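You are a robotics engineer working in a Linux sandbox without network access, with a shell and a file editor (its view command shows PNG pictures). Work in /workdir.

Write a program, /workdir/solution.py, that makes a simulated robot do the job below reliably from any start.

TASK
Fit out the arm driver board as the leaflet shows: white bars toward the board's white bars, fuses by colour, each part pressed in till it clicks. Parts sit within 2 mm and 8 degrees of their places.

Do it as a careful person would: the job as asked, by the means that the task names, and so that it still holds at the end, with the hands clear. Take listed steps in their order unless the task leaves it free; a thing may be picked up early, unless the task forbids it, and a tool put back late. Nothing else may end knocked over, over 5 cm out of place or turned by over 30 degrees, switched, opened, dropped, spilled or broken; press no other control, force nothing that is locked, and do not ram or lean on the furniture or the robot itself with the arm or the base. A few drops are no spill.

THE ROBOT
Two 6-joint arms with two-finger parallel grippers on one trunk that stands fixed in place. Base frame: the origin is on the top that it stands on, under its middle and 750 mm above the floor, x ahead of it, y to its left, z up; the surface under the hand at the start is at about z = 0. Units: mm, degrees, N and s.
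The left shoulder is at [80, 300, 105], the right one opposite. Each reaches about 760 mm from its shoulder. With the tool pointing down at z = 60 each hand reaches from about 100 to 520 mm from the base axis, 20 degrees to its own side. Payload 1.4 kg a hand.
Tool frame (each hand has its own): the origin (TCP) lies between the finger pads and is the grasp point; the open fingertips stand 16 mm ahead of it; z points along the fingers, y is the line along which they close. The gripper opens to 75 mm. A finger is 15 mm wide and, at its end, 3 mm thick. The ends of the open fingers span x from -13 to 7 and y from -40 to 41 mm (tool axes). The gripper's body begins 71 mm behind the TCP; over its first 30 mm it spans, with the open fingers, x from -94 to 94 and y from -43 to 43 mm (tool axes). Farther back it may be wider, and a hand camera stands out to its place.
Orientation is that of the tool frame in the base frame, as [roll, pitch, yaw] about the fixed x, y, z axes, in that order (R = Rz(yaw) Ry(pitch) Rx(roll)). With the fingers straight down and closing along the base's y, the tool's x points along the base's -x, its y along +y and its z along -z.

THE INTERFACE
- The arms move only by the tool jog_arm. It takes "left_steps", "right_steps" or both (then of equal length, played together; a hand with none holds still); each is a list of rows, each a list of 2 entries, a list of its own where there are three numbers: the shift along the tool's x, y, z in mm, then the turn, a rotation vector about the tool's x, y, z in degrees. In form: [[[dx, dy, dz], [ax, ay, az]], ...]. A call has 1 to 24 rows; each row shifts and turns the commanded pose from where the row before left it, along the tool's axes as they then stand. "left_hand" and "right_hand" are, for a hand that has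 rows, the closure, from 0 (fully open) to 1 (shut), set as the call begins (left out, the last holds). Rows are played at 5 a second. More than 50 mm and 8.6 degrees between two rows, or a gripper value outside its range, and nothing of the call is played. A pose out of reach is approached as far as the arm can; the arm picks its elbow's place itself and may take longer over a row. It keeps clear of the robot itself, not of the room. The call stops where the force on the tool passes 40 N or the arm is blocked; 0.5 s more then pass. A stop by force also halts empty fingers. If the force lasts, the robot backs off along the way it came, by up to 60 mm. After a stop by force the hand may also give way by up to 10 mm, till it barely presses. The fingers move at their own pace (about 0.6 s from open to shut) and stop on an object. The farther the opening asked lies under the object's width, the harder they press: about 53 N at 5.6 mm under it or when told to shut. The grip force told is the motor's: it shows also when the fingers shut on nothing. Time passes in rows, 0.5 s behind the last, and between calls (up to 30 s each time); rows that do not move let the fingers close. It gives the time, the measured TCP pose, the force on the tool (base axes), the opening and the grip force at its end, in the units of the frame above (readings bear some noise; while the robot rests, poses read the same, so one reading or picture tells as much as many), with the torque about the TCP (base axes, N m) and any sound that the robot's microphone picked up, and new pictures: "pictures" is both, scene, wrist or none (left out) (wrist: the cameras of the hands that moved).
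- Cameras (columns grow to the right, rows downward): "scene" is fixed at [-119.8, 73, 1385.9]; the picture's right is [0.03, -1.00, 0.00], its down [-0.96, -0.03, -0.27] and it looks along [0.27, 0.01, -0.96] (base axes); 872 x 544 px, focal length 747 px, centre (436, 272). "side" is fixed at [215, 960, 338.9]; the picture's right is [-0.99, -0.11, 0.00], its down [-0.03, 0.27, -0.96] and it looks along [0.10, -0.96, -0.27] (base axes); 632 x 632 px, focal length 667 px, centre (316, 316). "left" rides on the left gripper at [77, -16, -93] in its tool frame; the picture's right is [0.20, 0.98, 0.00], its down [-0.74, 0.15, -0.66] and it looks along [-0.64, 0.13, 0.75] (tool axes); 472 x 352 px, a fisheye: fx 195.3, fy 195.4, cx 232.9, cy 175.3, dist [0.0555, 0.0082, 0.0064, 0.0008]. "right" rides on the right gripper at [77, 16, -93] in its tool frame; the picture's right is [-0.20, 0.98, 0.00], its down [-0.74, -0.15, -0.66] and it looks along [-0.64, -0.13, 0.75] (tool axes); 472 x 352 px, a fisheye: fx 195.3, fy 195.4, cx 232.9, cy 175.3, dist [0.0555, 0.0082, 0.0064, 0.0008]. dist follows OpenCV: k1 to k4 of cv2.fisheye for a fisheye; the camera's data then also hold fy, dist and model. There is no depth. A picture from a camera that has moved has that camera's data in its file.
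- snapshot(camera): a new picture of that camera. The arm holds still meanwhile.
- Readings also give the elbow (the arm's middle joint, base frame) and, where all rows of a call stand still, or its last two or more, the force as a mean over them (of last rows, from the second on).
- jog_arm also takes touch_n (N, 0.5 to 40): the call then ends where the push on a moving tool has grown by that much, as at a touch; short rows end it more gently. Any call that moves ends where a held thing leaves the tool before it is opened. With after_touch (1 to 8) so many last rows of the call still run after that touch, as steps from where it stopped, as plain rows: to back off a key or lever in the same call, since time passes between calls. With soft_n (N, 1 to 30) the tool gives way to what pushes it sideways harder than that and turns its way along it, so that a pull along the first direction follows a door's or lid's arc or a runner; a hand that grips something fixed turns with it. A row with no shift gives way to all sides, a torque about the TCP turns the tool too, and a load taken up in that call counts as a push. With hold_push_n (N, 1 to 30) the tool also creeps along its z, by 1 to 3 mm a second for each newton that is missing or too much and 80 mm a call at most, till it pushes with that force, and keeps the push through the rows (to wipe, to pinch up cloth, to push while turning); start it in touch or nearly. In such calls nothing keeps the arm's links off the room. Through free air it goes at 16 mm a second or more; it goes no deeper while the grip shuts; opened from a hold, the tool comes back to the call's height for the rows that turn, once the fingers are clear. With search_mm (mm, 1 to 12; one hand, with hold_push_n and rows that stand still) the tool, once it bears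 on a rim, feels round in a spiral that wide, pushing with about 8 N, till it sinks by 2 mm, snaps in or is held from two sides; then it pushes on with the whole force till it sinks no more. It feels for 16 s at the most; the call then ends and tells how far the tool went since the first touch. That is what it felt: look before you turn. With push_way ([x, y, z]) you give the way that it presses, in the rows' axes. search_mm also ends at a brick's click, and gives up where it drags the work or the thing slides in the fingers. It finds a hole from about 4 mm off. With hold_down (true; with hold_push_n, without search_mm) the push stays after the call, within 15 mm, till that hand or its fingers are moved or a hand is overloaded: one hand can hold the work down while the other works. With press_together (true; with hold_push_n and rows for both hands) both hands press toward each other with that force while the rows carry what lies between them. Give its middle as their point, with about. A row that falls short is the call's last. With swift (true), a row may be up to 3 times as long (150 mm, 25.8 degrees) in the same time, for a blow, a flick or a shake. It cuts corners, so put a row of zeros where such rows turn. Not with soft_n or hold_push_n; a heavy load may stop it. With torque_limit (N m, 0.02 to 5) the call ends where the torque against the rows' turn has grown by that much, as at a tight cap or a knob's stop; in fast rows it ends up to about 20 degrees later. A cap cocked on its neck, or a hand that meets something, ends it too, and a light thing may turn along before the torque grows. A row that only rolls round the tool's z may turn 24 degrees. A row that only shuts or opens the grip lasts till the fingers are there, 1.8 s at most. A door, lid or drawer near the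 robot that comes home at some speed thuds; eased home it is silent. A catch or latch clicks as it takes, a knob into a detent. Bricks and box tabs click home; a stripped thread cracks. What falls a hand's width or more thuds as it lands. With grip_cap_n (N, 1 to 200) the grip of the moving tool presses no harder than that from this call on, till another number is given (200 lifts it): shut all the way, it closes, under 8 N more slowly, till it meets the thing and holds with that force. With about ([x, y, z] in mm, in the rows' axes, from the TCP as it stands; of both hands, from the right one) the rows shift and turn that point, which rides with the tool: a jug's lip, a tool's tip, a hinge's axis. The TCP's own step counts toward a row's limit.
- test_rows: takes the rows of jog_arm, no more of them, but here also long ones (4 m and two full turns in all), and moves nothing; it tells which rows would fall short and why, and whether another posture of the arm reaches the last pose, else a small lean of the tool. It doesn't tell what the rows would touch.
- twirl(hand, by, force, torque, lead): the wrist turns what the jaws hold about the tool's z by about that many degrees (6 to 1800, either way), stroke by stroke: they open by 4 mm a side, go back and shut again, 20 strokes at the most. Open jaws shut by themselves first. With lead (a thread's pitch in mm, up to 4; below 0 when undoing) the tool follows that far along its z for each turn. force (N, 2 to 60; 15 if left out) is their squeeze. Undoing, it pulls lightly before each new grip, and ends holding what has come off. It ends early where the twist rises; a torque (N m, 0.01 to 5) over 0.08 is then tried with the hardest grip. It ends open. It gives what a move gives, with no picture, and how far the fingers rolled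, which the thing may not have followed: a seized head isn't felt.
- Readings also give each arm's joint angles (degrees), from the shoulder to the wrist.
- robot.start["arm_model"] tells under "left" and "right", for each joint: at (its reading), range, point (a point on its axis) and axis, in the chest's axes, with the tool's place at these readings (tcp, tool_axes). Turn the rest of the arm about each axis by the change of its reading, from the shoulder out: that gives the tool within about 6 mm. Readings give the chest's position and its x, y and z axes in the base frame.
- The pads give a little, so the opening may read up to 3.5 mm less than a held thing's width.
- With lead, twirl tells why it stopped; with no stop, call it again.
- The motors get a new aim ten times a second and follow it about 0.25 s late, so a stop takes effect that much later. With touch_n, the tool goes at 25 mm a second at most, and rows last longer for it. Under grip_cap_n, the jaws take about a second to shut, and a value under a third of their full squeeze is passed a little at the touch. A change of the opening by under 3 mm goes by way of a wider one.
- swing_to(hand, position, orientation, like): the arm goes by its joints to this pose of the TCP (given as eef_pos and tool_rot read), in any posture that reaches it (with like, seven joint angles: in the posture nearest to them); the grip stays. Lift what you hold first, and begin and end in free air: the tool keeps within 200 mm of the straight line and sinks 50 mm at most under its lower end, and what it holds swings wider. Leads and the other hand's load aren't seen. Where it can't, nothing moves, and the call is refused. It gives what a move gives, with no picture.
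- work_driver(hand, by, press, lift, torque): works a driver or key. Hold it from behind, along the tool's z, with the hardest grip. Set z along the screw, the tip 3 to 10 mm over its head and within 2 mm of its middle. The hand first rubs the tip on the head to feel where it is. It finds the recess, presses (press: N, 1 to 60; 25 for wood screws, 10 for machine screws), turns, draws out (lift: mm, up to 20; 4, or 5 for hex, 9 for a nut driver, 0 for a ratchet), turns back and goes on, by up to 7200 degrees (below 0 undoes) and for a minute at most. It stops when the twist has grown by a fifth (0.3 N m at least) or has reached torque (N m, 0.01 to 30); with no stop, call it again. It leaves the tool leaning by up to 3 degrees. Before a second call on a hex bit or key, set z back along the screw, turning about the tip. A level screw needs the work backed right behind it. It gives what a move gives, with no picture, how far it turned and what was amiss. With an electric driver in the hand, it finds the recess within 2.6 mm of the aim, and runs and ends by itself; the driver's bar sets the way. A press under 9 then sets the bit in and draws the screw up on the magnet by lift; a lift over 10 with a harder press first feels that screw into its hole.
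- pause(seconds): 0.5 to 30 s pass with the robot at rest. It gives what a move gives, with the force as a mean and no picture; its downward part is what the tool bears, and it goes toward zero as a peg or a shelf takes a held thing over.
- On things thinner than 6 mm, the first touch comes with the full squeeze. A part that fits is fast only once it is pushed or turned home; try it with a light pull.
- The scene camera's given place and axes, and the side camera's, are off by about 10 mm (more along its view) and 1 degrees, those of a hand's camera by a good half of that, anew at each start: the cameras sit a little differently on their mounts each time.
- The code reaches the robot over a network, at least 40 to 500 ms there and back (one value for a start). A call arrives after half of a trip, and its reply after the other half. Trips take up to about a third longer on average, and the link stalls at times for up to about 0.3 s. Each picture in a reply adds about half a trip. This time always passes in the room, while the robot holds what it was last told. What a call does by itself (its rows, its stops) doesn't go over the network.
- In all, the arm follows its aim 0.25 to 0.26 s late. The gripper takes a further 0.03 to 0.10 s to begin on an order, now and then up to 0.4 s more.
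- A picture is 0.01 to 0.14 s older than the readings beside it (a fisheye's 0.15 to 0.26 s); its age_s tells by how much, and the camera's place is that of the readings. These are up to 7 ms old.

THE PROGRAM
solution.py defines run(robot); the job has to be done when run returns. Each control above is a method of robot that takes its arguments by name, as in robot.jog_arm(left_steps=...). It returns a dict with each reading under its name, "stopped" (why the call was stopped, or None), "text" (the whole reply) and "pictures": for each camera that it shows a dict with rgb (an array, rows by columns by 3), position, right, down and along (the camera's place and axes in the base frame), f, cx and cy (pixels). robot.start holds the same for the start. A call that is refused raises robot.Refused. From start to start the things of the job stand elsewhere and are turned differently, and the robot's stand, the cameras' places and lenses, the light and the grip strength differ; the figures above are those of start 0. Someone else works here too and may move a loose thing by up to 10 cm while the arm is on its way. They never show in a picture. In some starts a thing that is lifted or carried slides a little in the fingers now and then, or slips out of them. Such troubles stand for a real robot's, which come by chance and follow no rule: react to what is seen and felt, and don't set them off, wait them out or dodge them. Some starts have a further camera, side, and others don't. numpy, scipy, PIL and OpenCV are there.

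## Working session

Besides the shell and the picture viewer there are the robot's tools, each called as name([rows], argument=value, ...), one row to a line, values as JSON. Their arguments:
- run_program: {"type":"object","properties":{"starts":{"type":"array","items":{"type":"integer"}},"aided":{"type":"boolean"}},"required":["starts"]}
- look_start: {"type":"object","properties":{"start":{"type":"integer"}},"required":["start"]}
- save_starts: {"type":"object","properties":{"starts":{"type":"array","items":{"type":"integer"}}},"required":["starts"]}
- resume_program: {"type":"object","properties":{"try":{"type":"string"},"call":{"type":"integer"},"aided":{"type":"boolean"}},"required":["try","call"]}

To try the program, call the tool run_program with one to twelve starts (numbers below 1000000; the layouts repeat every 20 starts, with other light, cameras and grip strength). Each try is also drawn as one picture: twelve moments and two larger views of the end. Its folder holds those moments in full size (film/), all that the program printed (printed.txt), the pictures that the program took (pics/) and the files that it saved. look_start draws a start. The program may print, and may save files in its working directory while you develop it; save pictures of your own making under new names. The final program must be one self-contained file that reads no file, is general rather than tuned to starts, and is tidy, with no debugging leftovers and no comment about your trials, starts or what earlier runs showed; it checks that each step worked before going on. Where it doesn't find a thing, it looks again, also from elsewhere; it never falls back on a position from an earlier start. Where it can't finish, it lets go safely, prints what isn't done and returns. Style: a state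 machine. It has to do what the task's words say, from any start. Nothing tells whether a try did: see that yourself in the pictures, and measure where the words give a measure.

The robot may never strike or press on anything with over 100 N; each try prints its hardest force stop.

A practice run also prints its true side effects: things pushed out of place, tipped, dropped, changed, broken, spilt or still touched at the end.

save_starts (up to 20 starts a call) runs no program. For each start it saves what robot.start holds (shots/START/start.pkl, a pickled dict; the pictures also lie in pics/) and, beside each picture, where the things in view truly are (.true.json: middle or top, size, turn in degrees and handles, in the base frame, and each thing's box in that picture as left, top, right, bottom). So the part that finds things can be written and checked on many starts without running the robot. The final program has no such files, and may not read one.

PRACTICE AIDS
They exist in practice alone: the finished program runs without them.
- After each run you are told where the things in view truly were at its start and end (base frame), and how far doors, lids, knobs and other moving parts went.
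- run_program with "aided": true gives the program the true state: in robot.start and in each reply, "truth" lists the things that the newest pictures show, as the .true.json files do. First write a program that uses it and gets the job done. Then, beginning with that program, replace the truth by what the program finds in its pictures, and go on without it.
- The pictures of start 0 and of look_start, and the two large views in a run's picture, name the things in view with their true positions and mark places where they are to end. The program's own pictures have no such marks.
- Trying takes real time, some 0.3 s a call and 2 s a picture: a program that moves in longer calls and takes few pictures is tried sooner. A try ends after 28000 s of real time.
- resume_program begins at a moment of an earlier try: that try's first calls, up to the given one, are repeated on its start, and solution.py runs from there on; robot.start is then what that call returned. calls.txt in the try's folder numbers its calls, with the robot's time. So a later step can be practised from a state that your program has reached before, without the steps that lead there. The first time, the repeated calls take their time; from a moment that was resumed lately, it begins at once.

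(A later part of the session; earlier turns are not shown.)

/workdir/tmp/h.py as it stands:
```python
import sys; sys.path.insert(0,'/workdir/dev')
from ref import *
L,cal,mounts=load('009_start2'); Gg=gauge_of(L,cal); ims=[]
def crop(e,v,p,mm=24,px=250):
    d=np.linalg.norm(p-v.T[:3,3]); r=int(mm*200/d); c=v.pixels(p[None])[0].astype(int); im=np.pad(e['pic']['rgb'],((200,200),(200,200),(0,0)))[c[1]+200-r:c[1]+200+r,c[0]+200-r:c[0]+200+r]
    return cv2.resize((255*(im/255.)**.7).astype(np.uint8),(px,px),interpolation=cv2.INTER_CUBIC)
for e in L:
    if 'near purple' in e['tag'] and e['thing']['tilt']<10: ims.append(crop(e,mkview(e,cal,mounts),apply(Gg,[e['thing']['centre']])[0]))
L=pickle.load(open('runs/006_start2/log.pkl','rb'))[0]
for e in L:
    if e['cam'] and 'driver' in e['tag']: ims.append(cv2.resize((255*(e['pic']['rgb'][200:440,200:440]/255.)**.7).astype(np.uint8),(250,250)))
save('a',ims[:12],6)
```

```bash
cd /workdir; sed -n 1930,2370p dev/final.py
```

```text
    y = -16 if side == "left" else 16
    return finger_solids(gap) + [box("finger", (-94, 14), (-48, 48), (-135, -62)),
                                 box("finger", (60, 110), (y - 21, y + 21), (-135, -78))]


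def distance_to(solids, points):
    """From points to convex solids; never more than the true distance."""
    return np.min([(points @ planes[:, :3].T + planes[:, 3]).max(1) for planes in solids], 0)


def hidden_by(solids, points, eyes):
    """For each eye and each point: whether one of some convex solids stands between them."""
    rays, hidden = eyes[:, None] - points, False
    for planes in solids:
        slopes = rays @ planes[:, :3].T + 1e-9
        levels = -(points @ planes[:, :3].T + planes[:, 3]) / slopes
        hidden = hidden | (np.where(slopes < 0, levels, 0).max(-1) < np.where(slopes > 0, levels, 1).min(-1))
    return hidden


class Planner:
    """Chooses grasps, and the way by which a part gets to its seat."""

    HANDOVER, SET_DOWN = 3.0, 2.5

    def __init__(self, mover, world):
        self.mover, self.world, self.random, self.hands = mover, world, mover.random, {}

    def holds(self, arm, grasps, T, inserting=False):
        """Those of the grasps with which an arm can take or leave a part at T."""
        terrain, holds = self.mover.terrain, []
        for grasp in grasps:
            tool = T @ grasp.T
            if lean_of(tool) > ((33 if inserting else 48) + 8 * grasp.slack) * DEG:
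                continue
            (q, *_), margins = arm.joints(np.array([tool, tool @ BACK, UP @ tool]))
            margin = (margins + grasp.slack * np.array([0.02, 0.07, 0.07])).min()
            if margin < 0.05 or terrain.arm_room(arm_balls(arm.side, q, grasp.width + 9)) < 6 - 4 * grasp.slack:
                continue
            halt = arm.tool(q - SHOULDER * 4 / arm.lever(tool))
            way = shift(z=1.5) @ np.array([tool, halt, tool @ shift(z=-8), tool @ shift(z=-20), shift(z=12) @ tool])
            options = []
            for play, cost in ((7, 0), (4.5, 0.4)) if inserting else ((12, 0), (8, 0.2), (5, 0.8)):
                points = np.vstack([self.mover.points(arm, grasp.width + play), finger_points(grasp.width)])
                beside, above = (room.min() for room in terrain.room(way, points))
                if min(beside + 0.2, above + 0.4) > -1.2 * grasp.slack:
                    options.append((cost + 0.4 * max(3 - beside, 0), grasp.width + play))
            if options:
                cost, gap = min(options)
                cost += grasp.cost + (1 + 2 * inserting) * 2 * lean_of(tool) ** 2 + 5 * max(0.25 - margin, 0)
                holds.append(Hold(arm, grasp, gap, cost))
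        return sorted(holds, key=lambda hold: hold.cost)

    def picks(self, grasps, T):
        return sorted((hold for arm in self.mover.arms for hold in self.holds(arm, grasps, T)), key=lambda hold: hold.cost)

    def seatings(self, seats, grasps):
        """Every way to stand at one of the seats with a part in hand: (seat, the part's pose, hold)."""
        board, options = self.world.place(self.world.board), []
        for seat, arm in itertools.product(seats, self.mover.arms):
            for T in [seat.T] if seat.kind.keyed else [seat.T, seat.T @ flat_pose(0, 0, np.pi)]:
                options += [(seat, T, hold) for hold in self.holds(arm, grasps, board @ T, True)]
        return options

    def hand(self, side, gap):
        if (side, gap) not in self.hands:
            self.hands[side, gap] = [hull_planes(corners) for _, corners in hand_solids(side, gap)]
        return self.hands[side, gap]

    def hands_apart(self, giver, taker):
        """The room between two hands at one part, as one comes and the other goes."""
        rooms = []
        for a, b in ((giver, taker), (taker, giver)):
            points = np.vstack([self.mover.points(b.arm, b.grasp.width + 9), finger_points(b.grasp.width)])
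            points = apply(inv(a.grasp.T) @ b.grasp.T, np.vstack([points, points - (0, 0, 12)]))
            need = 0.04 * np.linalg.norm(points - (0, 0, TIP), axis=1)
            rooms += [(distance_to(self.hand(a.arm.side, a.grasp.width + play), points) - need).min() for play in (0, 9)]
        return min(rooms)

    def station(self, giver, taker):
        """A pose in free air at which the taker's shoulder alone brings its fingers straight onto the part, or None."""
        count, mover, draw = 3000 + 6000 * giver.grasp.slack, self.mover, self.random.uniform
        spots = draw((150, -230, 90), (440, 230, 270 if giver.grasp.T[:3, 2] @ taker.grasp.T[:3, 2] > -0.1 else 400), (count, 3))
        out = spots - ARM_FOOT[taker.arm.side]
        bearing = np.arctan2(out[:, 1], out[:, 0])
        pitch = -np.arctan2(out[:, 2] - 105, np.hypot(out[:, 0], out[:, 1]) - 20) + draw(-5, 5, count) * DEG
        tools = tool_pose(spots, bearing, pitch, draw(-5, 5, count) * DEG) @ pose(rot(2, draw(-2, 2, count)))
        stations = tools[taker.arm.lever(tools) > 200] @ inv(taker.grasp.T)
        for hold in (giver, taker):
            stations = stations[inverse(hold.arm.side, stations @ hold.grasp.T)[1] > 0.08]
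        if not len(stations):
            return None
        balls, scores = [], np.ones(len(stations))
        for hold in (giver, taker):
            tools = stations @ hold.grasp.T
            away = tools @ shift(z=-70) if hold is giver else hold.arm.tool(hold.arm.over(tools, 80))
            q, margins = hold.arm.joints(np.array([tools, away]))
            room = np.min([mover.room(hold.arm, each, hold.grasp.width, True) for each in q], 0)
            scores = np.min([scores, *margins, room / 70], 0)
            balls.append(arm_balls(hold.arm.side, q[0], hold.grasp.width + 9))
        for a, b in (balls, balls[::-1]):
            scores = np.min([scores, room_between(a, b, ARM_BALLS) / 70, (room_between(a, b, LINK_BALLS) - 18) / 70], 0)
        return stations[scores.argmax()] if scores.max() > 0.07 - 0.02 * giver.grasp.slack else None

    def lookouts(self, holder, tool, points):
        """Joint readings, with scores, from which the free hand sees points past the holder's hand at a pose.

        They leave that hand room to go down, up and back.  A thin part is best seen from its broad side.
        """
        mover, middle = self.mover, points.mean(0)
        watcher = mover.other(holder)
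        q, cameras = mover.vantages(watcher, middle[None], (110, 330), 24000)
        low = holder.joints(tool)[0]
        pressing = low + holder.give(low, (0, 0, TIP), np.array([0, 0, -40]))
        for posture in (pressing, low, *holder.joints(np.array([UP @ tool, tool @ BACK]))[0]):
            balls = arm_balls(holder.side, posture, holder.gap + 7)
            clear = np.concatenate([room_between(arm_balls(watcher.side, batch, watcher.gap), balls)
                                    for batch in np.array_split(q, 10)]) > 25 + mover.SHY
            q, cameras = q[clear], cameras[clear]
        eyes, hand = cameras[:, :3, 3], self.hand(holder.side, round(holder.gap))

        def seen(targets):
            free = ~hidden_by(hand, apply(inv(tool), targets), apply(inv(tool), eyes))
            return (free * mover.sharpness(watcher, cameras, targets)).mean(1)

        board = apply(self.world.place(self.world.board), grid((-75, 76), (-50, 51), 50, 20).reshape(-1, 3))
        ways, own = (way / np.linalg.norm(way, axis=-1, keepdims=True)
                     for way in (eyes - middle, (tool @ holder.mount)[:3, 3] - middle))
        across = np.linalg.norm(np.cross(ways, own), axis=1) * mover.terrain.in_sight(middle, eyes)
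        broadside = np.minimum(abs(ways @ tool[:3, 1]) + holder.gap / 25, 1)
        return q, 3 * across * broadside * seen(points) * np.sqrt(np.minimum(seen(board), 0.4) / 0.4)

    def to_seat(self, picks, seatings, limit=np.inf):
        """The cheapest plan, under a limit, that leads from one of the picks to one of the seatings."""
        plans = []
        for pick, (seat, goal, put) in itertools.product(picks, seatings):
            if pick.arm is put.arm:
                if pick.grasp is put.grasp:
                    plans.append(Plan(pick.cost + put.cost, pick, put, goal, seat))
            elif -0.6 < pick.grasp.T[:3, 2] @ put.grasp.T[:3, 2] < 0.3 and not put.grasp.slack:
                plans.append(Plan(pick.cost + put.cost + self.HANDOVER, pick, put, goal, seat))
        best, rooms, failures = None, {}, 0
        for plan in sorted(plans, key=lambda plan: plan.cost):
            if plan.cost >= limit or len(rooms) > 400 or failures > 40:
                break
            if plan.pick.arm is not plan.put.arm:
                pair = id(plan.pick), id(plan.put.grasp)
                if pair in rooms:
                    continue
                rooms[pair] = self.hands_apart(plan.pick, plan.put)
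                plan.cost += 1.5 * max(3 - rooms[pair], 0)
                if rooms[pair] < 1.4 - 0.6 * plan.pick.grasp.slack or plan.cost >= limit:
                    continue
                plan.station = self.station(plan.pick, plan.put)
                if plan.station is None:
                    failures += 1
                    continue
            best, limit = plan, plan.cost
        return best

    def free_places(self, kind, rotations, count=1500):
        """Random poses on free ground, with a part turned about the vertical from one of the rotations."""
        terrain = self.mover.terrain
        spots = self.random.uniform((140, -380, 0), (470, 380, 0), (count, 3))
        spots[:, 2] = terrain.floor[terrain.cells(spots)]
        spots = spots[(terrain.distance(spots) - kind.radius > 10) & (spots[:, 2] < 10)]
        yaws = self.random.uniform(-np.pi, np.pi, len(spots))
        places = kind.looks.lying(rot(2, yaws) @ self.random.choice(rotations, len(spots)), spots)
        return places[np.argsort(abs(spots[:, 1]) + abs(spots[:, 0] - 260) + self.random.uniform(0, 250, len(spots)))]

    def anywhere(self, kind, hold):
        """A plan to put down a part that is held, as nearly as can be the way it usually lies.

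        If the fingertips would meet the ground first, it is let go just over the ground.
        """
        tools = tool_pose((0, 0, 0), 0, *self.random.uniform((-46, -35), (46, 35), (400, 2)).T * DEG)
        tilts = tools[:, :3, :3] @ hold.grasp.T[:3, :3].T
        tilts = tilts[np.argsort(-(tilts[:, 2] @ np.transpose(kind.ups)).max(1))]
        for rotations, rises in ((turns(kind.ups, 1), (0, 3, 6)), (tilts[:30], (0, 3)), (tilts[:100], (0, 4)), (tilts, (0, 7, 14))):
            for rise in rises:
                for place in shift(z=rise) @ self.free_places(kind, rotations)[:100]:
                    for put in self.holds(hold.arm, [hold.grasp], place):
                        if put.cost - hold.grasp.cost < 2:
                            return Plan(put.cost, hold, put, place)
        raise Blocked("no place to put it down")

    def drag(self, part):
        """An arm, a pose of its shut fingertips on a part, and a shift that takes the part toward free ground."""
        count, terrain, draw = 400, self.mover.terrain, self.random.uniform
        heights, (x, y, _) = apply(part.T, part.kind.corners)[:, 2], apply(part.T, [part.kind.core])[0]
        starts = tool_pose((x, y, heights.max()), *draw((-180, -30, -20), (180, 30, 20), (count, 3)).T * DEG) @ shift(z=-TIP)
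        ways, options = rot(2, draw(-np.pi, np.pi, count))[..., 0] * 24, []
        gains = np.mean([np.minimum(terrain.distance((x, y, heights.min() + 2) + share * ways), 30) for share in (0.3, 0.6, 1)], 0)
        for arm in self.mover.arms:
            tools = np.array([starts @ BACK, starts, pose(p=ways) @ starts])
            q, margins = arm.joints(tools)
            for i in np.flatnonzero(margins.min(0) > 0.06):
                own = terrain.arm_room(arm_balls(arm.side, q[:, i], 0))
                if own.min() > 4 and terrain.room(tools[:, i], self.mover.points(arm, 0))[0].min() > -0.6:
                    options.append((gains[i] + 0.1 * min(own[2], 40) - 8 * lean_of(starts[i]), arm, starts[i], ways[i]))
        if not options:
            raise Blocked("no way to get at it")
        return max(options, key=lambda option: option[0])[1:]

    def by_set_down(self, kind, T, picks, seatings, limit):
        """The cheapest plan that first moves a part to a place from which it can go to a seat."""
        rotations, best, tried = list(turns(kind.ups, 1)), None, 0
        if (np.dot(kind.ups, T[2, :3]) < np.cos(45 * DEG)).all():
            rotations.append(T[:3, :3])
        for place in self.free_places(kind, rotations):
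            moves = [(pick.cost + put.cost + self.SET_DOWN, pick, put) for pick in picks[:12]
                     for put in self.holds(pick.arm, [pick.grasp], place)]
            if moves:
                cost, pick, put = min(moves, key=lambda move: move[0])
                onward = self.to_seat(self.picks(kind.grasps, place), seatings, limit - cost)
                if onward:
                    best = Plan(cost + onward.cost, pick, put, place)
                    limit = best.cost
                tried += 1
                if tried >= (14 if best else 40):
                    break
        return best

    def plan(self, kind, T, picks, seats):
        """The cheapest plan for a part at T that begins with one of the picks, or None."""
        seatings = self.seatings(seats, kind.grasps + [pick.grasp for pick in picks if pick.grasp.slack])
        direct = self.to_seat(picks, seatings)
        limit = direct.cost if direct else np.inf
        least = self.SET_DOWN + 1 + self.HANDOVER * (T[2, 2] < 0.7)
        if picks and seatings and limit > least + picks[0].cost + min(hold.cost for *_, hold in seatings):
            return self.by_set_down(kind, T, picks, seatings, limit) or direct
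        return direct


# -------------------------------------------------------------------- the job

class Job:
    """The state machine.  Each state is a method that returns the next state, or None at the end."""

    PATIENCE = 30    # setbacks for each seat
    SECONDS = 12000  # for the whole job
    SLIPS = exp6([(x, 0, z, 0, turn * DEG, 0) for x, z, turn in ((0, 0, 0), (0, 4, 0), (4, 1, 0), (-4, 3, 0),
                                                                  (4, -4, 0), (0, 1, 12), (0, 1, -12))])

    def __init__(self, robot):
        self.calibration = Calibration({side: given_mount(robot.start, side) for side in SIDES})
        self.world, self.mover = World(self.calibration), Mover(robot, self.calibration)
        self.planner, self.arms, self.ear = Planner(self.mover, self.world), self.mover.arms, self.mover.ear
        self.troubles = Stopped, Blocked, robot.Refused, ValueError, cv2.error
        self.kind = self.part = self.plan = self.board = self.target = self.last_seen = self.disputed = None
        self.holder = self.held = self.width = self.watcher = None
        self.parked, self.setbacks, self.failed, self.missed, self.doubtful = set(), Counter(), [], [], []
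        self.tries = self.reviews = self.stuck = 0

    def run(self):
        state = self.survey
        while state:
            if self.setbacks[self.kind] > 4 * self.PATIENCE or self.arms[0].reply["time_s"] > self.SECONDS:
                state = self.abandon
            state = self.step(state)
        missing = [seat.kind.name for seat in self.world.seats if not seat.taken]
        print("Not fitted: " + ", ".join(missing) if missing else "All parts are fitted.")

    def step(self, state):
        try:
            return state()
        except self.troubles as trouble:
            self.setback(f"{state.__name__}: {trouble}")
            return self.recover

    # ---- helpers

    def setback(self, reason, weight=1):
        print(f"{self.kind.name if self.kind else 'table'}: {reason}")
        self.setbacks[self.kind] += weight
        self.stuck += weight

    def given_up(self, kind):
        return self.setbacks[kind] > self.PATIENCE * (np.sqrt(len(kind.seats)) if kind else 1)

    def survey_terrain(self, without=None):
        self.mover.terrain = self.world.terrain(without)

    def park(self, arm):
        if arm.side not in self.parked:
            out = 1 if arm.side == "left" else -1
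            self.mover.travel(arm, arm.joints(tool_pose((250, 480 * out, 170), 45 * out * DEG, -20 * DEG))[0])
            self.parked.add(arm.side)

    def use(self, arm):
        """Gets the other arm out of the way."""
        self.watcher = None
        self.parked.discard(arm.side)
        self.park(self.mover.other(arm))

    def nearest_arm(self, point):
        return min(self.arms, key=lambda arm: np.linalg.norm(point - ARM_FOOT[arm.side]) + 100 * (arm.side in self.parked))

    def cover(self, arm, points, count, distances=(200, 380)):
        """Takes pictures that together show the points well."""
        self.use(arm)
        seen, views = np.zeros(len(points)), []
        for _ in range(count):
            q, cameras = self.mover.vantages(arm, points, distances, 5000)
            gain = (np.exp(-2 * seen) * (1 - np.exp(-2 * self.mover.sharpness(arm, cameras, points) ** 2))).sum(1)
            views.append(self.mover.look_from_best(arm, q, gain / gain.max(), 10))
            seen += self.mover.sharpness(arm, views[-1].T, points) ** 2
            self.world.register(views[-1])
        return views

    def study_board(self, arm, views, count):
        """Looks at the board from postures unlike those so far."""
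        self.use(arm)
        for _ in range(count):
            points = apply(self.world.place(self.world.board), grid((-80, 81), (-60, 61), 40, 15).reshape(-1, 3))
            q, cameras = self.mover.vantages(arm, points.mean(0)[None], (150, 330))
            known = [view.q for view in views if view.side == arm.side] + [arm.q]
            novelty = np.linalg.norm(q[:, None] - known, axis=2).min(1)
            sharpness = np.minimum(self.mover.sharpness(arm, cameras, points), 0.9).mean(1)
            views.append(self.mover.look_from_best(arm, q, sharpness + 0.4 * np.minimum(novelty, 1.2)))
            self.world.register(views[-1])

    def look_at(self, point, radius, views, side=(0, 0, 1), square=0.75):
        """Adds a near view of what lies around a point, from a new direction that is fairly square to a side."""
        arm, ring = self.nearest_arm(point), point + radius * sphere(12) * (1, 1, 0.4)
        self.use(arm)
        q, cameras = self.mover.vantages(arm, point[None], (90, 230), 6000)
        eyes = cameras[:, :3, 3]
        distance = np.linalg.norm(eyes - point, axis=1)
        ways = (eyes - point) / distance[:, None]
        shown = (self.mover.sharpness(arm, cameras, ring) > 0).mean(1) + self.mover.terrain.in_sight(point, eyes)
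        scores = 2 * shown + np.minimum(130 / distance, 1) + 2 * np.minimum(ways @ side, square)
        if views:
            known = np.array([(view.T[:3, 3] - point) / np.linalg.norm(view.T[:3, 3] - point) for view in views])
            scores += np.minimum(np.linalg.norm(ways[:, None] - known, axis=-1).min(1), 0.7)
        view = self.mover.look_from_best(arm, q, scores, 12)
        self.world.register(view)
        views = views + [view.hide(*view.fingers, 4)]
        self.world.refresh(views)
        return views

    def look_closely(self, point, radius):
        """Takes two steep, near pictures from different sides of what lies around a point."""
        return self.look_at(point, radius, self.look_at(point, radius, [], square=0.92))

    def carry(self, arm, held):
        """Notes which arm has the part, and the part's pose in its tool's frame."""
        for each in self.arms:
            each.load = apply(held, self.kind.corners) if each is arm else np.zeros((0, 3))
        self.holder, self.held = arm, held

    def in_hand(self, slack=1):
        """The hold on the part as it is now."""
        return Hold(self.holder, Grasp(inv(self.held), self.width, slack=slack), self.width, 0)

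    def slipped(self):
        """Whether the part is no longer held as it was when the plan was made."""
        distance, angle = gap_between(inv(self.plan.put.grasp.T), self.held)
        return distance > 4 or angle > 6 * DEG or self.holder.gap < self.width - 3.2

    def grip(self, hold, T):
        """Shuts the fingers on the part at T.  Returns its pose in the tool's frame, or None if they missed."""
        arm, grasp = hold.arm, hold.grasp
        error = log6(inv(arm.T) @ T @ grasp.T)
        if np.linalg.norm(error[:3]) > 4.5:
            self.setback("the fingers did not get to their place")
        else:
            arm.stay(5, gap=0)
            if -3.2 < arm.gap - grasp.width < 1.8:
                return exp6(error * (1, 0, 1, 0, 1, 0)) @ inv(grasp.T)
            self.setback(f"the fingers stopped at {arm.gap:.1f} mm, not at {grasp.width:.1f} mm")
        self.leave(arm, hold.gap)
        return None

    def lift(self, **options):
        return self.holder.slide(UP @ self.holder.T, free=False, **options)

    def leave(self, arm, gap):
        """Opens the fingers and draws them back.  Returns the view from there."""
        arm.stay(3, gap=gap)
        return arm.slide(arm.T @ BACK, free=False, still=2, pictures="wrist")

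    def see_held(self, view, doubt=1.0, scenery=(), others=(), check=False):
        """Measures the part's pose in the hand.  It may have slid, but stays flat against the pads."""
        tool, pads, views = view.fingers[1], shift(z=10), [view, *others]

        def fitted(held, mm, degrees):
            return fit(views, self.kind.model, tool @ held, carried_spread(inv(pads) @ held, mm, degrees),
                       ((2, 3), (1, 6)), [view.fingers, *scenery], stiffness=2, wobble=[0] + [0.25] * len(others))

        found = fitted(self.held, doubt * np.array([0.4, 0.2, 0.4]), doubt * np.array([0.4, 1, 0.4]))
        slid = max((fitted(pads @ slip @ inv(pads) @ self.held, (3, 0.4, 3), (0.7, 8, 0.7)) for slip in self.SLIPS),
                   key=lambda each: each.explained)
        surely = slid.explained > 1.1 * found.explained + (10 if others else 45)
        self.carry(self.holder, inv(tool) @ (slid if surely else found).T)
        if check and self.holder.gap > 0.6:
            self.check_turn(views, tool @ self.held, [view.fingers, *scenery])

    def check_turn(self, views, T, scenery):
        """Sets the hold right if views of the part at T show it to be another way round.  Tells whether they do."""
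        turn = self.kind.mistake(views, T, scenery, self.held[1, :3])
        if turn is not None:
            self.setback("it is held another way round", 0.5)
            self.carry(self.holder, self.held @ turn)
        return turn is not None

    def see_board(self, view, T):
        """Measures the board's pose past the fingers and the part at T.  Returns the fit, or None."""
        found = self.world.board.match(view.hide(*view.fingers, 4).hide(self.kind.model, T, 4), self.board, 0.05)
        if found:
            self.board = found.T
        return found

    def watch(self, arm, T):
        """The watcher's view of a part at T, if there is one, with its camera set right by the board."""
        if not self.watcher:
            return []
        view = self.watcher.stay(1, pictures="wrist")
        view = view.hide(*view.fingers, 4).hide(Model(hand_solids(arm.side, arm.gap)[-2:]), arm.T, 4)
        return self.world.pinned(view, view.hide(Model(finger_solids(arm.gap)), arm.T, 5).hide(self.kind.model, T, 5), self.board)

    def see_both(self, view, watched=True):
        """Measures the board and the part over it; False if the board is not there any more."""
        before, T = self.board, view.fingers[1] @ self.held
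        if not self.see_board(view, T) or gap_between(before @ self.plan.goal, self.board @ self.plan.goal)[0] > 8:
            return False
        others = self.watch(self.holder, T) if watched else []
        self.see_held(view, 2.5 if others else 0.7, [(self.world.board.model, self.board)], others, watched)
        return True

    def see_offered(self, view, T, across, along):
        """Measures the pose of the part in the other hand; it is within some mm of T across and along the sight."""
        giver, sight = self.holder, pose(turns([self.kind.middle(T) - view.T[:3, 3]], 1)[0])
        view, start = view.hide(palm_model(giver.gap), T @ inv(self.held), 6), T
        sigma = carried_spread(sight @ pose(T[:3, :3]) @ shift(*-self.kind.centre), (across, across, along), 1.2)
        for levels in (((3, 3), (2, 4)), ((2, 2), (1, 6))):
            fingers = Model(finger_solids(giver.gap)), T @ inv(self.held)
            found = fit([view], self.kind.model, start, sigma, levels, [view.fingers, fingers], stiffness=2)
            T = found.T
        return T
```

```bash
cd /workdir; sed -n 2370,2800p dev/final.py
```

```text
    def offset(self):
        """Of the part in hand from its seat."""
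        return log6(inv(self.board @ self.plan.goal) @ self.holder.T @ self.held)

    def over_seat(self, height, x=0.0, y=0.0):
        """The tool's pose with the part's pins at a height over their socket."""
        return self.board @ self.plan.goal @ shift(x, y, self.kind.travel + height) @ inv(self.held)

    def aim(self):
        """Where to set the pins: at the offset that is likeliest to fit, given those that did not."""
        offsets = grid((-3, 3.1), (-3, 3.1), 0.3).reshape(-1, 3)[:, :2]

        def fits(others):
            return np.exp(-(np.linalg.norm(offsets[:, None] - np.reshape(others, (-1, 2)), axis=-1) / 1.3) ** 3)

        belief = np.exp(-(offsets ** 2).sum(1) / 2) * (1 - 0.7 * fits(self.missed)).prod(1)
        return offsets[(fits(offsets) @ belief).argmax()]

    def free_seats(self):
        return [seat for seat in self.world.seats if seat.kind is self.kind and not seat.taken]

    # ---- states: finding things

    def survey(self):
        """Finds the board, the trays, the leaflet and the parts, and calibrates the arms by them."""
        world, views, self.stuck = self.world, [], 0
        self.survey_terrain()
        for arm, out in zip(self.arms, (1, -1)):
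            if arm.gap < arm.OPEN - 2:
                self.park(arm)
                arm.stay(3, gap=arm.OPEN)
            points = grid((90, 600), (-40, 640), 35, 10).reshape(-1, 3) * (1, out, 1)
            views += self.cover(arm, points[np.linalg.norm(points - ARM_FOOT[arm.side], axis=1) > 70], 7)
            if not arm.measured:
                arm.find_fingers(views[-7:])
                arm.note_lens()
        if not world.complete():
            self.setback("the board or a tray was not found", 8)
            return self.finish if self.given_up(self.kind) else self.survey
        world.refresh(views)
        leaflet = find_leaflet([view.hide(*view.fingers, 8) for view in views])
        world.leaflet = world.leaflet if leaflet is None else leaflet
        self.survey_terrain()
        for arm in self.arms[::-1]:
            self.study_board(arm, views, 3)
        world.refresh(views)
        world.spot_parts([view.hide(*view.fingers, 8) for view in views], (70, 620), np.add(world.sides(), (-80, 80)))
        return self.choose

    def choose(self):
        """Takes a part of the first step of the leaflet that is not done."""
        if self.doubtful:
            return self.inspect
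        kinds = [seat.kind for seat in self.world.seats if not seat.taken and not self.given_up(seat.kind)]
        if not kinds:
            return self.review
        self.kind = min(kinds, key=lambda kind: (kind.step, self.setbacks[kind] // 8))
        parts = [part for part in self.world.parts if part.kind is self.kind]
        if not parts:
            self.setback("none is in sight", 5)
            return self.survey
        self.part = min(parts, key=lambda part: (part.misses, -part.score))
        return self.locate

    def locate(self):
        """Measures the part and its neighbours from near."""
        world, part = self.world, self.part
        if self.given_up(self.kind):
            return self.choose
        if self.stuck > 14 or not world.complete():
            return self.survey
        self.survey_terrain()
        views = self.look_closely(part.middle, part.kind.radius + 8)
        poses = world.measure(part, views, self.mover.terrain)
        for top in [T[:3, 2] for T in poses[:2]] or [(0, 0, 1)]:
            if len(poses) != 1:
                views = self.look_at(part.middle, part.kind.radius + 8, views, top)
                poses = world.measure(part, views, self.mover.terrain)
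        if not poses:
            self.setback("it is not where it was")
            world.parts.remove(part)
            self.last_seen = part.middle
            return self.search
        for other in world.near(part.middle, 110):
            if other is not part and not world.measure(other, views, self.mover.terrain):
                if np.linalg.norm(other.middle - part.middle) < 0.8 * (other.kind.radius + part.kind.radius):
                    world.parts.remove(other)
        return self.decide

    def search(self):
        """Looks all over the table around the place where the part was last."""
        world, (x, y) = self.world, self.last_seen[:2, None] + (-135, 135)
        self.survey_terrain()
        views = self.cover(self.nearest_arm(self.last_seen), grid(x, y, 20, 10).reshape(-1, 3), 4, (160, 300))
        world.refresh(views)
        world.spot_parts([view.hide(*view.fingers, 5) for view in views], x, y)
        return self.survey if self.kind in world.dropped and world.wanted(self.kind) > 0 else self.choose

    def find_board(self):
        """Looks for the board from higher up, with the part in hand."""
        self.setback("the board is not where it was")
        points = apply(self.world.place(self.world.board), grid((-170, 171), (-150, 151), 30, 15).reshape(-1, 3))
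        self.cover(self.holder, points, 2, (240, 380))
        return self.route

    # ---- states: moving a part

    def decide(self):
        """Chooses a grasp on the part.  If none leads to its seat, the part is first tipped or dragged."""
        part, planner = self.part, self.planner
        self.survey_terrain(part)
        picks = planner.picks(part.kind.grasps, part.T)
        if not picks and part.misses < 2:
            picks = planner.picks([replace(grasp, slack=1) for grasp in part.kind.grasps], part.T)
        if not picks or part.misses > (3 if part.kind.keyed else max(3.5 - picks[0].cost, 0)):
            return self.drag
        for pick in picks:
            pick.cost += sum(pick.arm is other.arm and pick.grasp.T[:3, 1] @ other.grasp.T[:3, 1] > 0.9
                             for other in self.failed)
        self.plan = planner.plan(part.kind, part.T, sorted(picks, key=lambda pick: pick.cost), self.free_seats())
        if not self.plan:
            self.setback("no way to its seat as it lies", 2)
            pick = min(picks, key=lambda pick: pick.cost - 4 * min(lean_of(part.T @ pick.grasp.T), 0.55))
            self.plan = planner.anywhere(part.kind, pick)
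        return self.hover

    def drag(self):
        """Draws the part a little way with the shut fingertips on its top."""
        part, tip = self.part, (0, 0, TIP)
        self.setback("it cannot be taken where it lies", 2)
        part.misses = 0
        arm, start, way = self.planner.drag(part)
        self.survey_terrain()
        self.use(arm)
        self.mover.travel(arm, arm.joints(start @ BACK)[0], gap=0, still=3)
        arm.slide(start @ shift(z=-18))
        arm.halt_over(start, 5)
        arm.settle(start, tip, 1, 3)
        arm.slide(shift(*way) @ arm.T, 4, free=False, still=2, lead=arm.give(arm.q, tip, way / 16 - (0, 0, 3)))
        arm.lower(-10 / arm.lever(arm.T))
        arm.slide(UP @ arm.T, free=False)
        part.T, part.exact = shift(*way / 2) @ part.T, False
        return self.locate

    def hover(self):
        """Checks from just over the part that it still lies as it was seen."""
        part, hold = self.part, self.plan.pick
        arm, kind = hold.arm, part.kind
        self.survey_terrain()
        self.use(arm)
        view = self.mover.travel(arm, arm.joints(part.T @ hold.grasp.T @ BACK)[0], gap=hold.gap, still=3, pictures="wrist")
        scenery = [*self.world.scenery(part), view.fingers]
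        found = fit([view], kind.model, part.T, carried_spread(pose(part.T[:3, :3]), (2.5, 2.5, 0.7), (1, 1, 2.5)),
                    ((2, 4), (1, 6)), scenery, stiffness=2)
        settled = self.disputed is not None and np.linalg.norm(self.disputed - part.middle) < 5
        if found.hidden:
            return self.pick
        self.disputed = part.middle
        if found.support < 0.35 or found.merit < 300 or gap_between(part.T, found.T)[0] > 7:
            if settled:
                return self.pick
            self.setback("it seems to have moved")
            return self.locate
        part.T = found.T
        turn = None if settled else kind.mistake([view], part.T, scenery)
        if turn is None:
            return self.pick
        self.setback("it lies another way round", 0.5)
        part.T = part.T @ turn
        return self.decide

    def pick(self):
        """Takes the part and lifts it."""
        part, hold, arm = self.part, self.plan.pick, self.plan.pick.arm
        part.misses, self.failed, self.disputed, self.tries = part.misses + 1, self.failed + [hold], None, 0
        target = part.T @ hold.grasp.T
        on_floor = self.mover.terrain.height(apply(target, finger_points(hold.grasp.width))).min() < 1.5
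        arm.slide(target @ shift(z=-18))
        arm.halt_over(target, 5)
        arm.settle(target, (0, 0, TIP), 0.4 + 0.08 * (hold.gap - hold.grasp.width), 3.5 * on_floor)
        held = self.grip(hold, part.T)
        if held is None:
            return self.locate
        self.world.parts.remove(part)
        self.carry(arm, held)
        self.width = hold.grasp.width
        self.survey_terrain()
        self.ear.clicked = False
        self.see_held(self.lift(still=2, pictures="wrist"), 3, check=True)
        return self.route

    def route(self):
        """Chooses what to do with the part as it is held now."""
        if self.holder.gap < 0.6:
            return self.lose
        self.survey_terrain()
        if self.holder.gap < self.width - 3.2 or self.tries > 10 or self.given_up(self.kind):
            self.setback("it cannot go on as it is held", 2)
            return self.let_go
        self.plan = self.planner.plan(self.kind, self.part.T, [self.in_hand()], self.free_seats())
        if not self.plan:
            self.setback("no way to its seat as it is held", 2)
            return self.let_go
        if self.plan.station is not None:
            return self.hand_over
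        return self.insert if self.plan.seat else self.set_down

    def hand_over(self):
        """One hand holds the part out, and the other takes it."""
        giver, hold = self.holder, self.plan.put
        taker, play = hold.arm, hold.grasp.width + 9
        self.use(giver)
        view = self.mover.travel(giver, giver.joints(self.plan.station @ inv(self.held))[0], still=2, pictures="wrist")
        self.see_held(view, check=True)
        distance, angle = gap_between(inv(self.plan.pick.grasp.T), self.held)
        if distance > 4 or angle > 6 * DEG or giver.gap < self.width - 3.2:
            self.setback("it has slid in the fingers", 0.5)
            return self.route
        self.parked.clear()
        T = giver.T @ self.held
        view = self.mover.travel(taker, taker.over(T @ hold.grasp.T, 70), gap=play, still=3, pictures="wrist")
        T = self.see_offered(view, T, 3, 0.7)
        offering = T @ inv(self.held)
        if self.check_turn([view.hide(palm_model(giver.gap), offering, 6)], T,
                           [view.fingers, (Model(finger_solids(giver.gap)), offering)]):
            return self.route
        T = self.see_offered(taker.halt_over(T @ hold.grasp.T, 26, still=2, pictures="wrist"), T, 1.2, 0.4)
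        taker.settle(T @ hold.grasp.T, (0, 0, TIP), 0.5)
        held = self.grip(hold, T)
        if held is None:
            self.tries += 4
            taker.halt_over(T @ hold.grasp.T, 80)
            return self.route
        self.carry(taker, held)
        self.width, opening, self.tries = hold.grasp.width, self.width + 9, 0
        giver.stay(3, gap=opening)
        giver.slide(giver.T @ shift(z=-70), free=False)
        self.see_held(taker.stay(1, pictures="wrist"), 3, check=True)
        return self.route

    def set_down(self):
        """Puts the part down on free ground."""
        arm, goal = self.holder, self.plan.goal
        self.use(arm)
        self.see_held(self.mover.travel(arm, arm.joints(UP @ goal @ inv(self.held))[0], still=2, pictures="wrist"))
        if arm.gap < 0.6:
            return self.lose
        arm.halt_over(goal @ inv(self.held), 5)
        arm.settle(goal @ inv(self.held), self.held[:3, 3], 3, 1.5)
        self.part = Part(self.kind, goal, self.part.score)
        self.world.parts.append(self.part)
        self.carry(None, None)
        self.leave(arm, self.plan.put.gap)
        return self.locate

    def let_go(self):
        """Puts the part down wherever that can be done."""
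        self.plan = self.planner.anywhere(self.kind, self.in_hand())
        return self.set_down

    def lose(self):
        """Notes that the part has fallen."""
        self.setback("it slipped out of the fingers")
        self.world.dropped.add(self.kind)
        self.last_seen = self.holder.T[:3, 3]
        self.carry(None, None)
        return self.survey if self.last_seen[2] > 250 else self.search

    # ---- states: fitting a part

    def insert(self):
        """Carries the part over its seat and measures both."""
        arm, world = self.holder, self.world
        self.use(arm)
        self.board = expected = world.place(world.board)
        view = self.mover.travel(arm, arm.joints(self.over_seat(30))[0], still=2, pictures="wrist")
        found = self.see_board(view, view.fingers[1] @ self.held)
        if not found:
            return self.find_board
        self.board = world.learn(world.board, view, found)
        self.see_held(view, 1, [(world.board.model, self.board)])
        self.missed = []
        distance, angle = gap_between(expected @ self.plan.goal, self.board @ self.plan.goal)
        if distance < 8 and angle < 5 * DEG and not self.slipped():
            return self.post_watcher
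        self.setback("the board or the part has shifted", 0.5)
        return self.route

    def post_watcher(self):
        """Brings the free hand to where its camera shows the part and its seat from another side."""
        watcher, tool = self.mover.other(self.holder), self.over_seat(3)
        self.survey_terrain()
        q, scores = self.planner.lookouts(self.holder, tool, apply(tool @ self.held, self.kind.corners))
        self.parked.discard(watcher.side)
        self.watcher = watcher
        if not self.mover.go_to_best(watcher, q[scores > 0.15], scores[scores > 0.15], 14):
            self.use(self.holder)
        return self.approach

    def approach(self):
        """Brings the pins to just over their socket."""
        self.holder.halt_over(self.over_seat(0), 7, still=2, pictures="wrist")
        return self.align

    def align(self):
        """Measures the part against its socket, and sets the wrist so that the pins will meet their slots."""
        arm = self.holder
        self.tries += 1
        if not self.see_both(arm.view()):
            self.setback("the board has moved")
            self.lift()
            return self.route
        error = self.offset()
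        if self.slipped() or self.tries > 10:
            self.setback("it has to be held otherwise", 0.5)
            self.lift()
            return self.route
        rise = error[2] - self.kind.travel
        if np.linalg.norm(error[:2]) > 6 or not -1 < rise < 16 or np.linalg.norm(error[3:5]) > 4 * DEG:
            arm.slide(shift(z=max(18 - rise, 4)) @ arm.T, free=False)
            return self.approach
        if rise < 4:
            arm.lower((rise - 7) / arm.lever(arm.T))
        self.target = self.over_seat(0, *self.aim())
        arm.trim(self.target, self.held[:3, 3], 0.45)
        return self.press

    def press(self):
        """Presses the part in: harder only if it is seen to have entered its socket."""
        arm, board, pins, down = self.holder, self.board, self.held[:3, 3], -self.board[:3, 2]
        view = arm.lower(arm.miss(self.target, pins)[1], pins, 22 * down, pictures="wrist")
        if not self.ear.clicked and self.see_both(view, watched=False):
            error = self.offset()
            self.missed.append(error[:2])
            for _ in range(2):
                if not self.ear.clicked and error[2] < self.kind.travel - 1.3 and np.linalg.norm(error[:2]) < 2:
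                    arm.press_on(pins, 8 * down)
        self.board = board
        arm.lower(0)
        if self.ear.clicked:
            return self.release
        self.setback("it did not click", 0.5)
        arm.lower((self.offset()[2] - self.kind.travel - 8) / arm.lever(arm.T), pictures="wrist")
        return self.release if self.ear.clicked else self.align

    def release(self):
        """Lets go of the part and checks that it stays in its seat."""
        arm, seat, world = self.holder, self.plan.seat, self.world
        self.carry(None, None)
        self.failed, self.doubtful, self.stuck = [], [seat], 0
        world.mark(seat, True)
        view = self.leave(arm, self.plan.put.gap)
        view = view.hide(*view.fingers, 3)
        views = world.pinned(view, view, self.board) + self.watch(arm, self.board @ seat.T)
        if self.ear.clicked and world.shows_fitted(views, self.board, seat):
            self.doubtful = []
        self.ear.clicked = False
        return self.choose

    def inspect(self):
        """Takes a close look at a seat that is in doubt.  If its part is not right, that counts as a loose one."""
        seat, world = self.doubtful.pop(), self.world
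        self.survey_terrain()
        for _ in range(2):
            self.last_seen = seat.kind.middle(world.place(world.board) @ seat.T)
            views = self.look_closely(self.last_seen, 60)
            board = world.place(world.board)
            views = [pinned for view in views for pinned in world.pinned(view, view, board)]
            if not views or world.shows_fitted(views, board, seat):
                return self.choose
        self.kind = seat.kind
        self.setback("it is not in its seat", 3)
        world.mark(seat, False)
        world.dropped.add(seat.kind)
        return self.search

    def recover(self):
        """Frees the hands after a stop, and goes on with whatever is in hand."""
        for arm in sorted(self.arms, key=lambda arm: (arm is self.holder, -arm.T[2, 3])):
            if arm.adrift:
                arm.resync()
            if arm is self.holder and self.ear.clicked and self.plan and self.plan.seat:
                return self.release
            at_work = arm.T[2, 3] < 65 or gap_between(*(each.T for each in self.arms))[0] < 80
            with contextlib.suppress(Stopped):
                if at_work and arm is self.holder:
                    self.lift()
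                elif at_work and arm is not self.watcher:
                    self.leave(arm, min(arm.gap + 6, arm.OPEN))
            self.mover.ease(arm)
        if self.holder:
            return self.route
        return self.choose if self.world.complete() else self.survey

    # ---- states: the end

    def review(self):
        """Looks over all the seats once more."""
        world = self.world
        if self.reviews == 2:
            return self.finish
        self.reviews += 1
        self.survey_terrain()
        views = self.look_closely(world.place(world.board)[:3, 3] + (0, 0, 30), 105)
        board = world.place(world.board)
        views = [pinned for view in views for pinned in world.pinned(view, view, board)]
        self.doubtful = [seat for seat in world.seats if seat.taken and not world.shows_fitted(views, board, seat)]
        return self.inspect if self.doubtful else self.finish

    def finish(self):
        """Takes both hands clear."""
        self.survey_terrain()
        for arm in sorted(self.arms, key=lambda arm: -arm.T[2, 3]):
            self.park(arm)

    def abandon(self):
        """Puts down what is held and takes the hands clear, as far as that can be done."""
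        with contextlib.suppress(*self.troubles):
            if self.holder:
                self.let_go()
                self.set_down()
        with contextlib.suppress(*self.troubles):
            self.finish()


def run(robot):
    Job(robot).run()
```

```bash
cd /workdir; cat dev/h.py | head -150; ls -t tmp | head -20; cat use.sh build.sh
```

```text
"""dev harness: logging, state pickles, resume"""
from sol import *
import sol,pickle,time,glob,io,os,traceback,sys
np.set_printoptions(precision=2,suppress=True,linewidth=170)
D6=lambda T:log6(T)/spread(1,1)
LOG=[None]
def dprint(*a):
    if LOG[0]: print(*a,file=LOG[0],flush=True)
    else: print(*a)
sol.dprint=dprint
KNOWN=('stopped','text','time_s','eef_pos','tool_rot','force','torque','gap','angles','elbow','position','axes','pictures','truth','taken','arm_model','so far')
class Rob:
    def __init__(s,robot,n=0): s.robot=robot; s.start=robot.start; s.Refused=robot.Refused; s.n=n; s.truth=robot.start.get('truth') or []; s.last=robot.start; s.trace=[]
    def __getattr__(s,name):
        def call(**k):
            try: r=getattr(s.robot,name)(**k)
            except s.Refused as e: dprint('   ! refused',name,e); raise
            s.n+=1; s.last=r; s.truth=r.get('truth') or s.truth
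            s.trace.append((s.n,name,k,{a:b for a,b in r.items() if a not in('pictures','truth')}))
            for key in r:
                if not key.endswith(KNOWN) and 'allow' not in key: dprint('   !',s.n,key,':',str(r[key])[:200])
            if r.get('stopped'): dprint('   !',s.n,'stopped',r['stopped'])
            return r
        return call
class P(pickle.Pickler):
    def persistent_id(s,o):
        if isinstance(o,Rob): return ('robot',)
        if isinstance(o,tuple) and len(o)==5 and o[0] is Stopped: return ('troubles',)
        if isinstance(o,Kind): return ('kind',o.name)
        if isinstance(o,Terrain): return ('none',)
        if isinstance(o,np.ndarray) and o.ndim==3 and o.shape[2]==3 and o.shape[0]>300: return ('none',)
class U(pickle.Unpickler):
    def persistent_load(s,p): return s.rob if p[0]=='robot' else (Stopped,Blocked,getattr(s.rob,'Refused',Blocked),ValueError,cv2.error) if p[0]=='troubles' else None if p[0]=='none' else KINDS[p[1]]
KL=leaflet_order(); KINDS={k.name:k for k in KL}; sol.leaflet_order=lambda:KL
def load_state(f,rob=None):
    u=U(open(f,'rb')); u.rob=rob; return u.load()
VIEWS=[]
_view=Arm.view
def view(s):
    v=_view(s); r=s.robot
    if isinstance(r,Rob): VIEWS.append(dict(n=r.n,side=s.side,q=s.q,way=s.way,gap=s.gap,T=v.T,tool=v.fingers[1],truth=r.truth,pic={k:x for k,x in s.reply['pictures'][s.side].items() if k!='rgb'})); v.n=r.n
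    return v
Arm.view=view
def desc(p):
    if not p: return 'NONE'
    h=lambda x:'%s w%.0f g%.0f c%.1f p%s z%s'%(x.arm.side[0],x.grasp.width,x.gap-x.grasp.width,x.cost,x.grasp.T[:3,3].round(),x.grasp.T[:3,2].round(1))
    return '%.1f %s | %s | %s'%(p.cost,'hand%s'%p.station[:3,3].round() if p.station is not None else 'seat%s'%p.goal[:2,3].round() if p.seat else 'down%s'%p.goal[:2,3].round(),h(p.pick),h(p.put))
FITS=[]
class Dev(Job):
    def dev(s,tag,a,b=None,c=None):
        n=s.rob.n
        if tag=='plan': dprint('   plan',desc(a))
        elif isinstance(a,Fit):
            m=a.matches[0]; dprint('   %d %s d%s ag %.2f ex %.0f sup %.2f merit %.0f'%(n,tag,D6(inv(b)@a.T),a.agreement,a.explained,a.support,a.merit)+(' | slid d%s ex %.0f'%(D6(inv(a.T)@c.T),c.explained) if c and c.explained>1.04*a.explained else ''))
            I=m.patch.image; im=np.hstack([np.clip(I,0,1)**.8,np.clip(I-m.rest,0,1)**.8])*255; cv2.imwrite('m/%03d_%s.png'%(n,tag),im[...,::-1].astype(np.uint8))
            FITS.append((n,tag,s.kind and s.kind.name,a.T,b))
        elif a is None: dprint('   %d %s NONE'%(n,tag))
        elif b is not None: dprint('   %d %s d%s'%(n,tag,D6(inv(b)@a)))
        else: dprint('   %d %s'%(n,tag),a)
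    def setback(s,reason,weight=1):
        if sys.exc_info()[0] and issubclass(sys.exc_info()[0],(ValueError,cv2.error)): traceback.print_exc(file=LOG[0])
        dprint('   ** %d %s'%(s.rob.n,reason)); s.setbacks[s.kind]+=weight; s.stuck+=weight; s.notes=getattr(s,'notes',[])+['%d %s %s'%(s.rob.n,s.kind and s.kind.name[:4],reason[:28])]
    SAVE=('choose','decide','route','align','review')
    LIMIT=900; T0=time.time(); MINUTES=85; NOTES=32
    def step(s,state):
        name=state.__name__
        dprint('[%d %.0fs cpu %.0f real %.0f,%dM] %s %s'%(s.rob.n,s.rob.last['time_s'],time.process_time(),time.time()-s.T0,rss(),name,s.kind.name if s.kind else ''))
        if name in s.SAVE:
            s.state=name; P(open('st/%03d_%s_%.1f.pkl'%(s.rob.n,name,s.rob.last['time_s']),'wb')).dump((s.rob.n,s.rob.last['time_s'],s.__dict__))
        if s.rob.n>s.LIMIT or time.time()-s.T0>60*s.MINUTES or len(getattr(s,'notes',[]))>s.NOTES or os.path.exists('/workdir/STOP') or os.path.exists('STOP'): return None
        nxt=super().step(state)
        if name in('survey','search'):
            for p in s.world.parts: dprint('    ',p.kind.name,p.middle,'%.0f'%p.score)
        return nxt
JOB=[None]
World.dev=lambda s,*a:JOB[0] and JOB[0].dev(*a)
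def main(robot,cls=Dev,state=None):
    rob=Rob(robot); LOG[0]=open('dev.txt','w'); os.makedirs('m',exist_ok=True); os.makedirs('st',exist_ok=True); job=None
    try:
        if robot.start['time_s']>0:
            f=sorted(glob.glob('/workdir/runs/*_start%s/st/*_%.1f.pkl'%(os.getcwd().split('start')[-1],robot.start['time_s'])),key=os.path.getmtime)
            run0=f[0].split('/')[3]; f=[x for x in f if x.split('/')[3]==run0][0]
            JOB[0]=job=cls.__new__(cls); n,t,d=load_state(f,rob); job.__dict__=d; rob.n=n; job.notes=[]; dprint('resumed',f); job.survey_terrain()
            if hasattr(job,'resumed'): job.resumed()
            st=getattr(job,state or job.state)
            while st: st=job.step(st)
        else: JOB[0]=job=cls(rob); job.rob=rob; job.run()
    except Exception: traceback.print_exc(file=sys.stdout)
    finally:
        pickle.dump((VIEWS,rob.trace,FITS),open('log.pkl','wb')); N=getattr(job,'notes',[])
        import resource; print(rob.n,'calls, cpu %.0f rss %.0f seats %d;'%(time.process_time(),resource.getrusage(0).ru_maxrss/1e3,sum(x.taken for x in job.world.seats)),len(N),'setbacks:','; '.join(N[:14]))
def run(robot): main(robot)
class Run:
    """a logged run"""
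    def __init__(s,name):
        s.dir=min(glob.glob('/workdir/runs/%s*'%name),key=len); s.V,s.trace,s.F=pickle.load(open(s.dir+'/log.pkl','rb')); s.VN={v['n']:v for v in s.V}
        fs=sorted(glob.glob(s.dir+'/pics/*.png'),key=lambda f:int(f.split('/')[-1].split('_')[0])); shot=[t[0] for t in s.trace if t[2].get('pictures','none')!='none']; s.files=dict(zip(shot[::-1],fs[::-1])); s.extra=len(fs)-len(shot)
    def view(s,n):
        v=s.VN[n]; rgb=cv2.imread(s.files[n])[...,::-1]; w=View(dict(v['pic'],rgb=rgb),v['T'])
        w.side,w.q,w.way,w.gap,w.sure,w.n=v['side'],v['q'],v['way'],v['gap'],True,n; w.fingers=(Model(finger_solids(v['gap'])),v['tool'])
        return w.hide(palm_model(v['gap']),v['tool'],3)
    def state(s,n,name=''):
        fs=[f for f in glob.glob(s.dir+'/st/*%s*.pkl'%name) if int(f.split('/')[-1].split('_')[0])<=n]
        f=max(fs,key=lambda f:int(f.split('/')[-1].split('_')[0])); job=Dev.__new__(Dev); job.__dict__=load_state(f,type('R',(),dict(n=n))())[2]; return job
c3.py
s.png
c2.py
a.png
seg.sh
k3.py
e1a.pkl
e1b.pkl
t1.py
pa.txt
pb.txt
e3.py
k2.py
k1.py
e2.py
e1.py
r9.py
r8.py
r6.py
r7.txt
#!/bin/bash
printf "import sys\nsys.path.insert(0,'/workdir/dev')\nfrom $1 import run\n" > /workdir/solution.py
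#!/bin/bash
cd /workdir; cat src/*.py > dev/sol.py
```

```bash
cd /workdir; for n in 1008 2108 2122; do sed -n ${n}p dev/final.py; done; awk 'length>120' dev/final.py | wc -l; ls runs/024_start41 | head; ls runs/024_start41/pics | wc -l; cat runs/024_start41/printed.txt | tail -5; head -5 runs/024_start41/calls.txt | cut -c1-300
```

```text
            return np.concatenate([apply(other, [point])[..., 0, :] - apply(now, [point])[0], log6(other @ inv(now))[..., 5:]], -1)
        for rotations, rises in ((turns(kind.ups, 1), (0, 3, 6)), (tilts[:30], (0, 3)), (tilts[:100], (0, 4)), (tilts, (0, 7, 14))):
        gains = np.mean([np.minimum(terrain.distance((x, y, heights.min() + 2) + share * ways), 30) for share in (0.3, 0.6, 1)], 0)
27
calls.txt
dev.txt
film
film.png
log.pkl
m
pics
printed.txt
solution.py
st
126
Not fitted: display, processor, driver, driver, driver, driver, red fuse, blue fuse, yellow fuse, plug, plug, relay, relay
77 calls, cpu 89 rss 319 seats 0; 34 setbacks: 29 disp no way to its seat as it lie; 29 disp decide: no place to put it d; 33 disp no way to its seat as it lie; 33 disp decide: no place to put it d; 37 disp no way to its seat as it lie; 37 disp decide: no place to put it d; 39 proc no way to its seat as it lie; 39 proc decide: no place to put it d; 41 proc no way to its seat as it lie; 41 proc decide: no place to put it d; 45 proc no way to its seat as it lie; 45 proc decide: no place to put it d; 48 disp no way to its seat as it lie; 48 disp decide: no place to put it d
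1 1.0 s swing_to
2 3.7 s jog_arm
3 4.8 s swing_to
4 7.1 s jog_arm
5 11.4 s jog_arm
```

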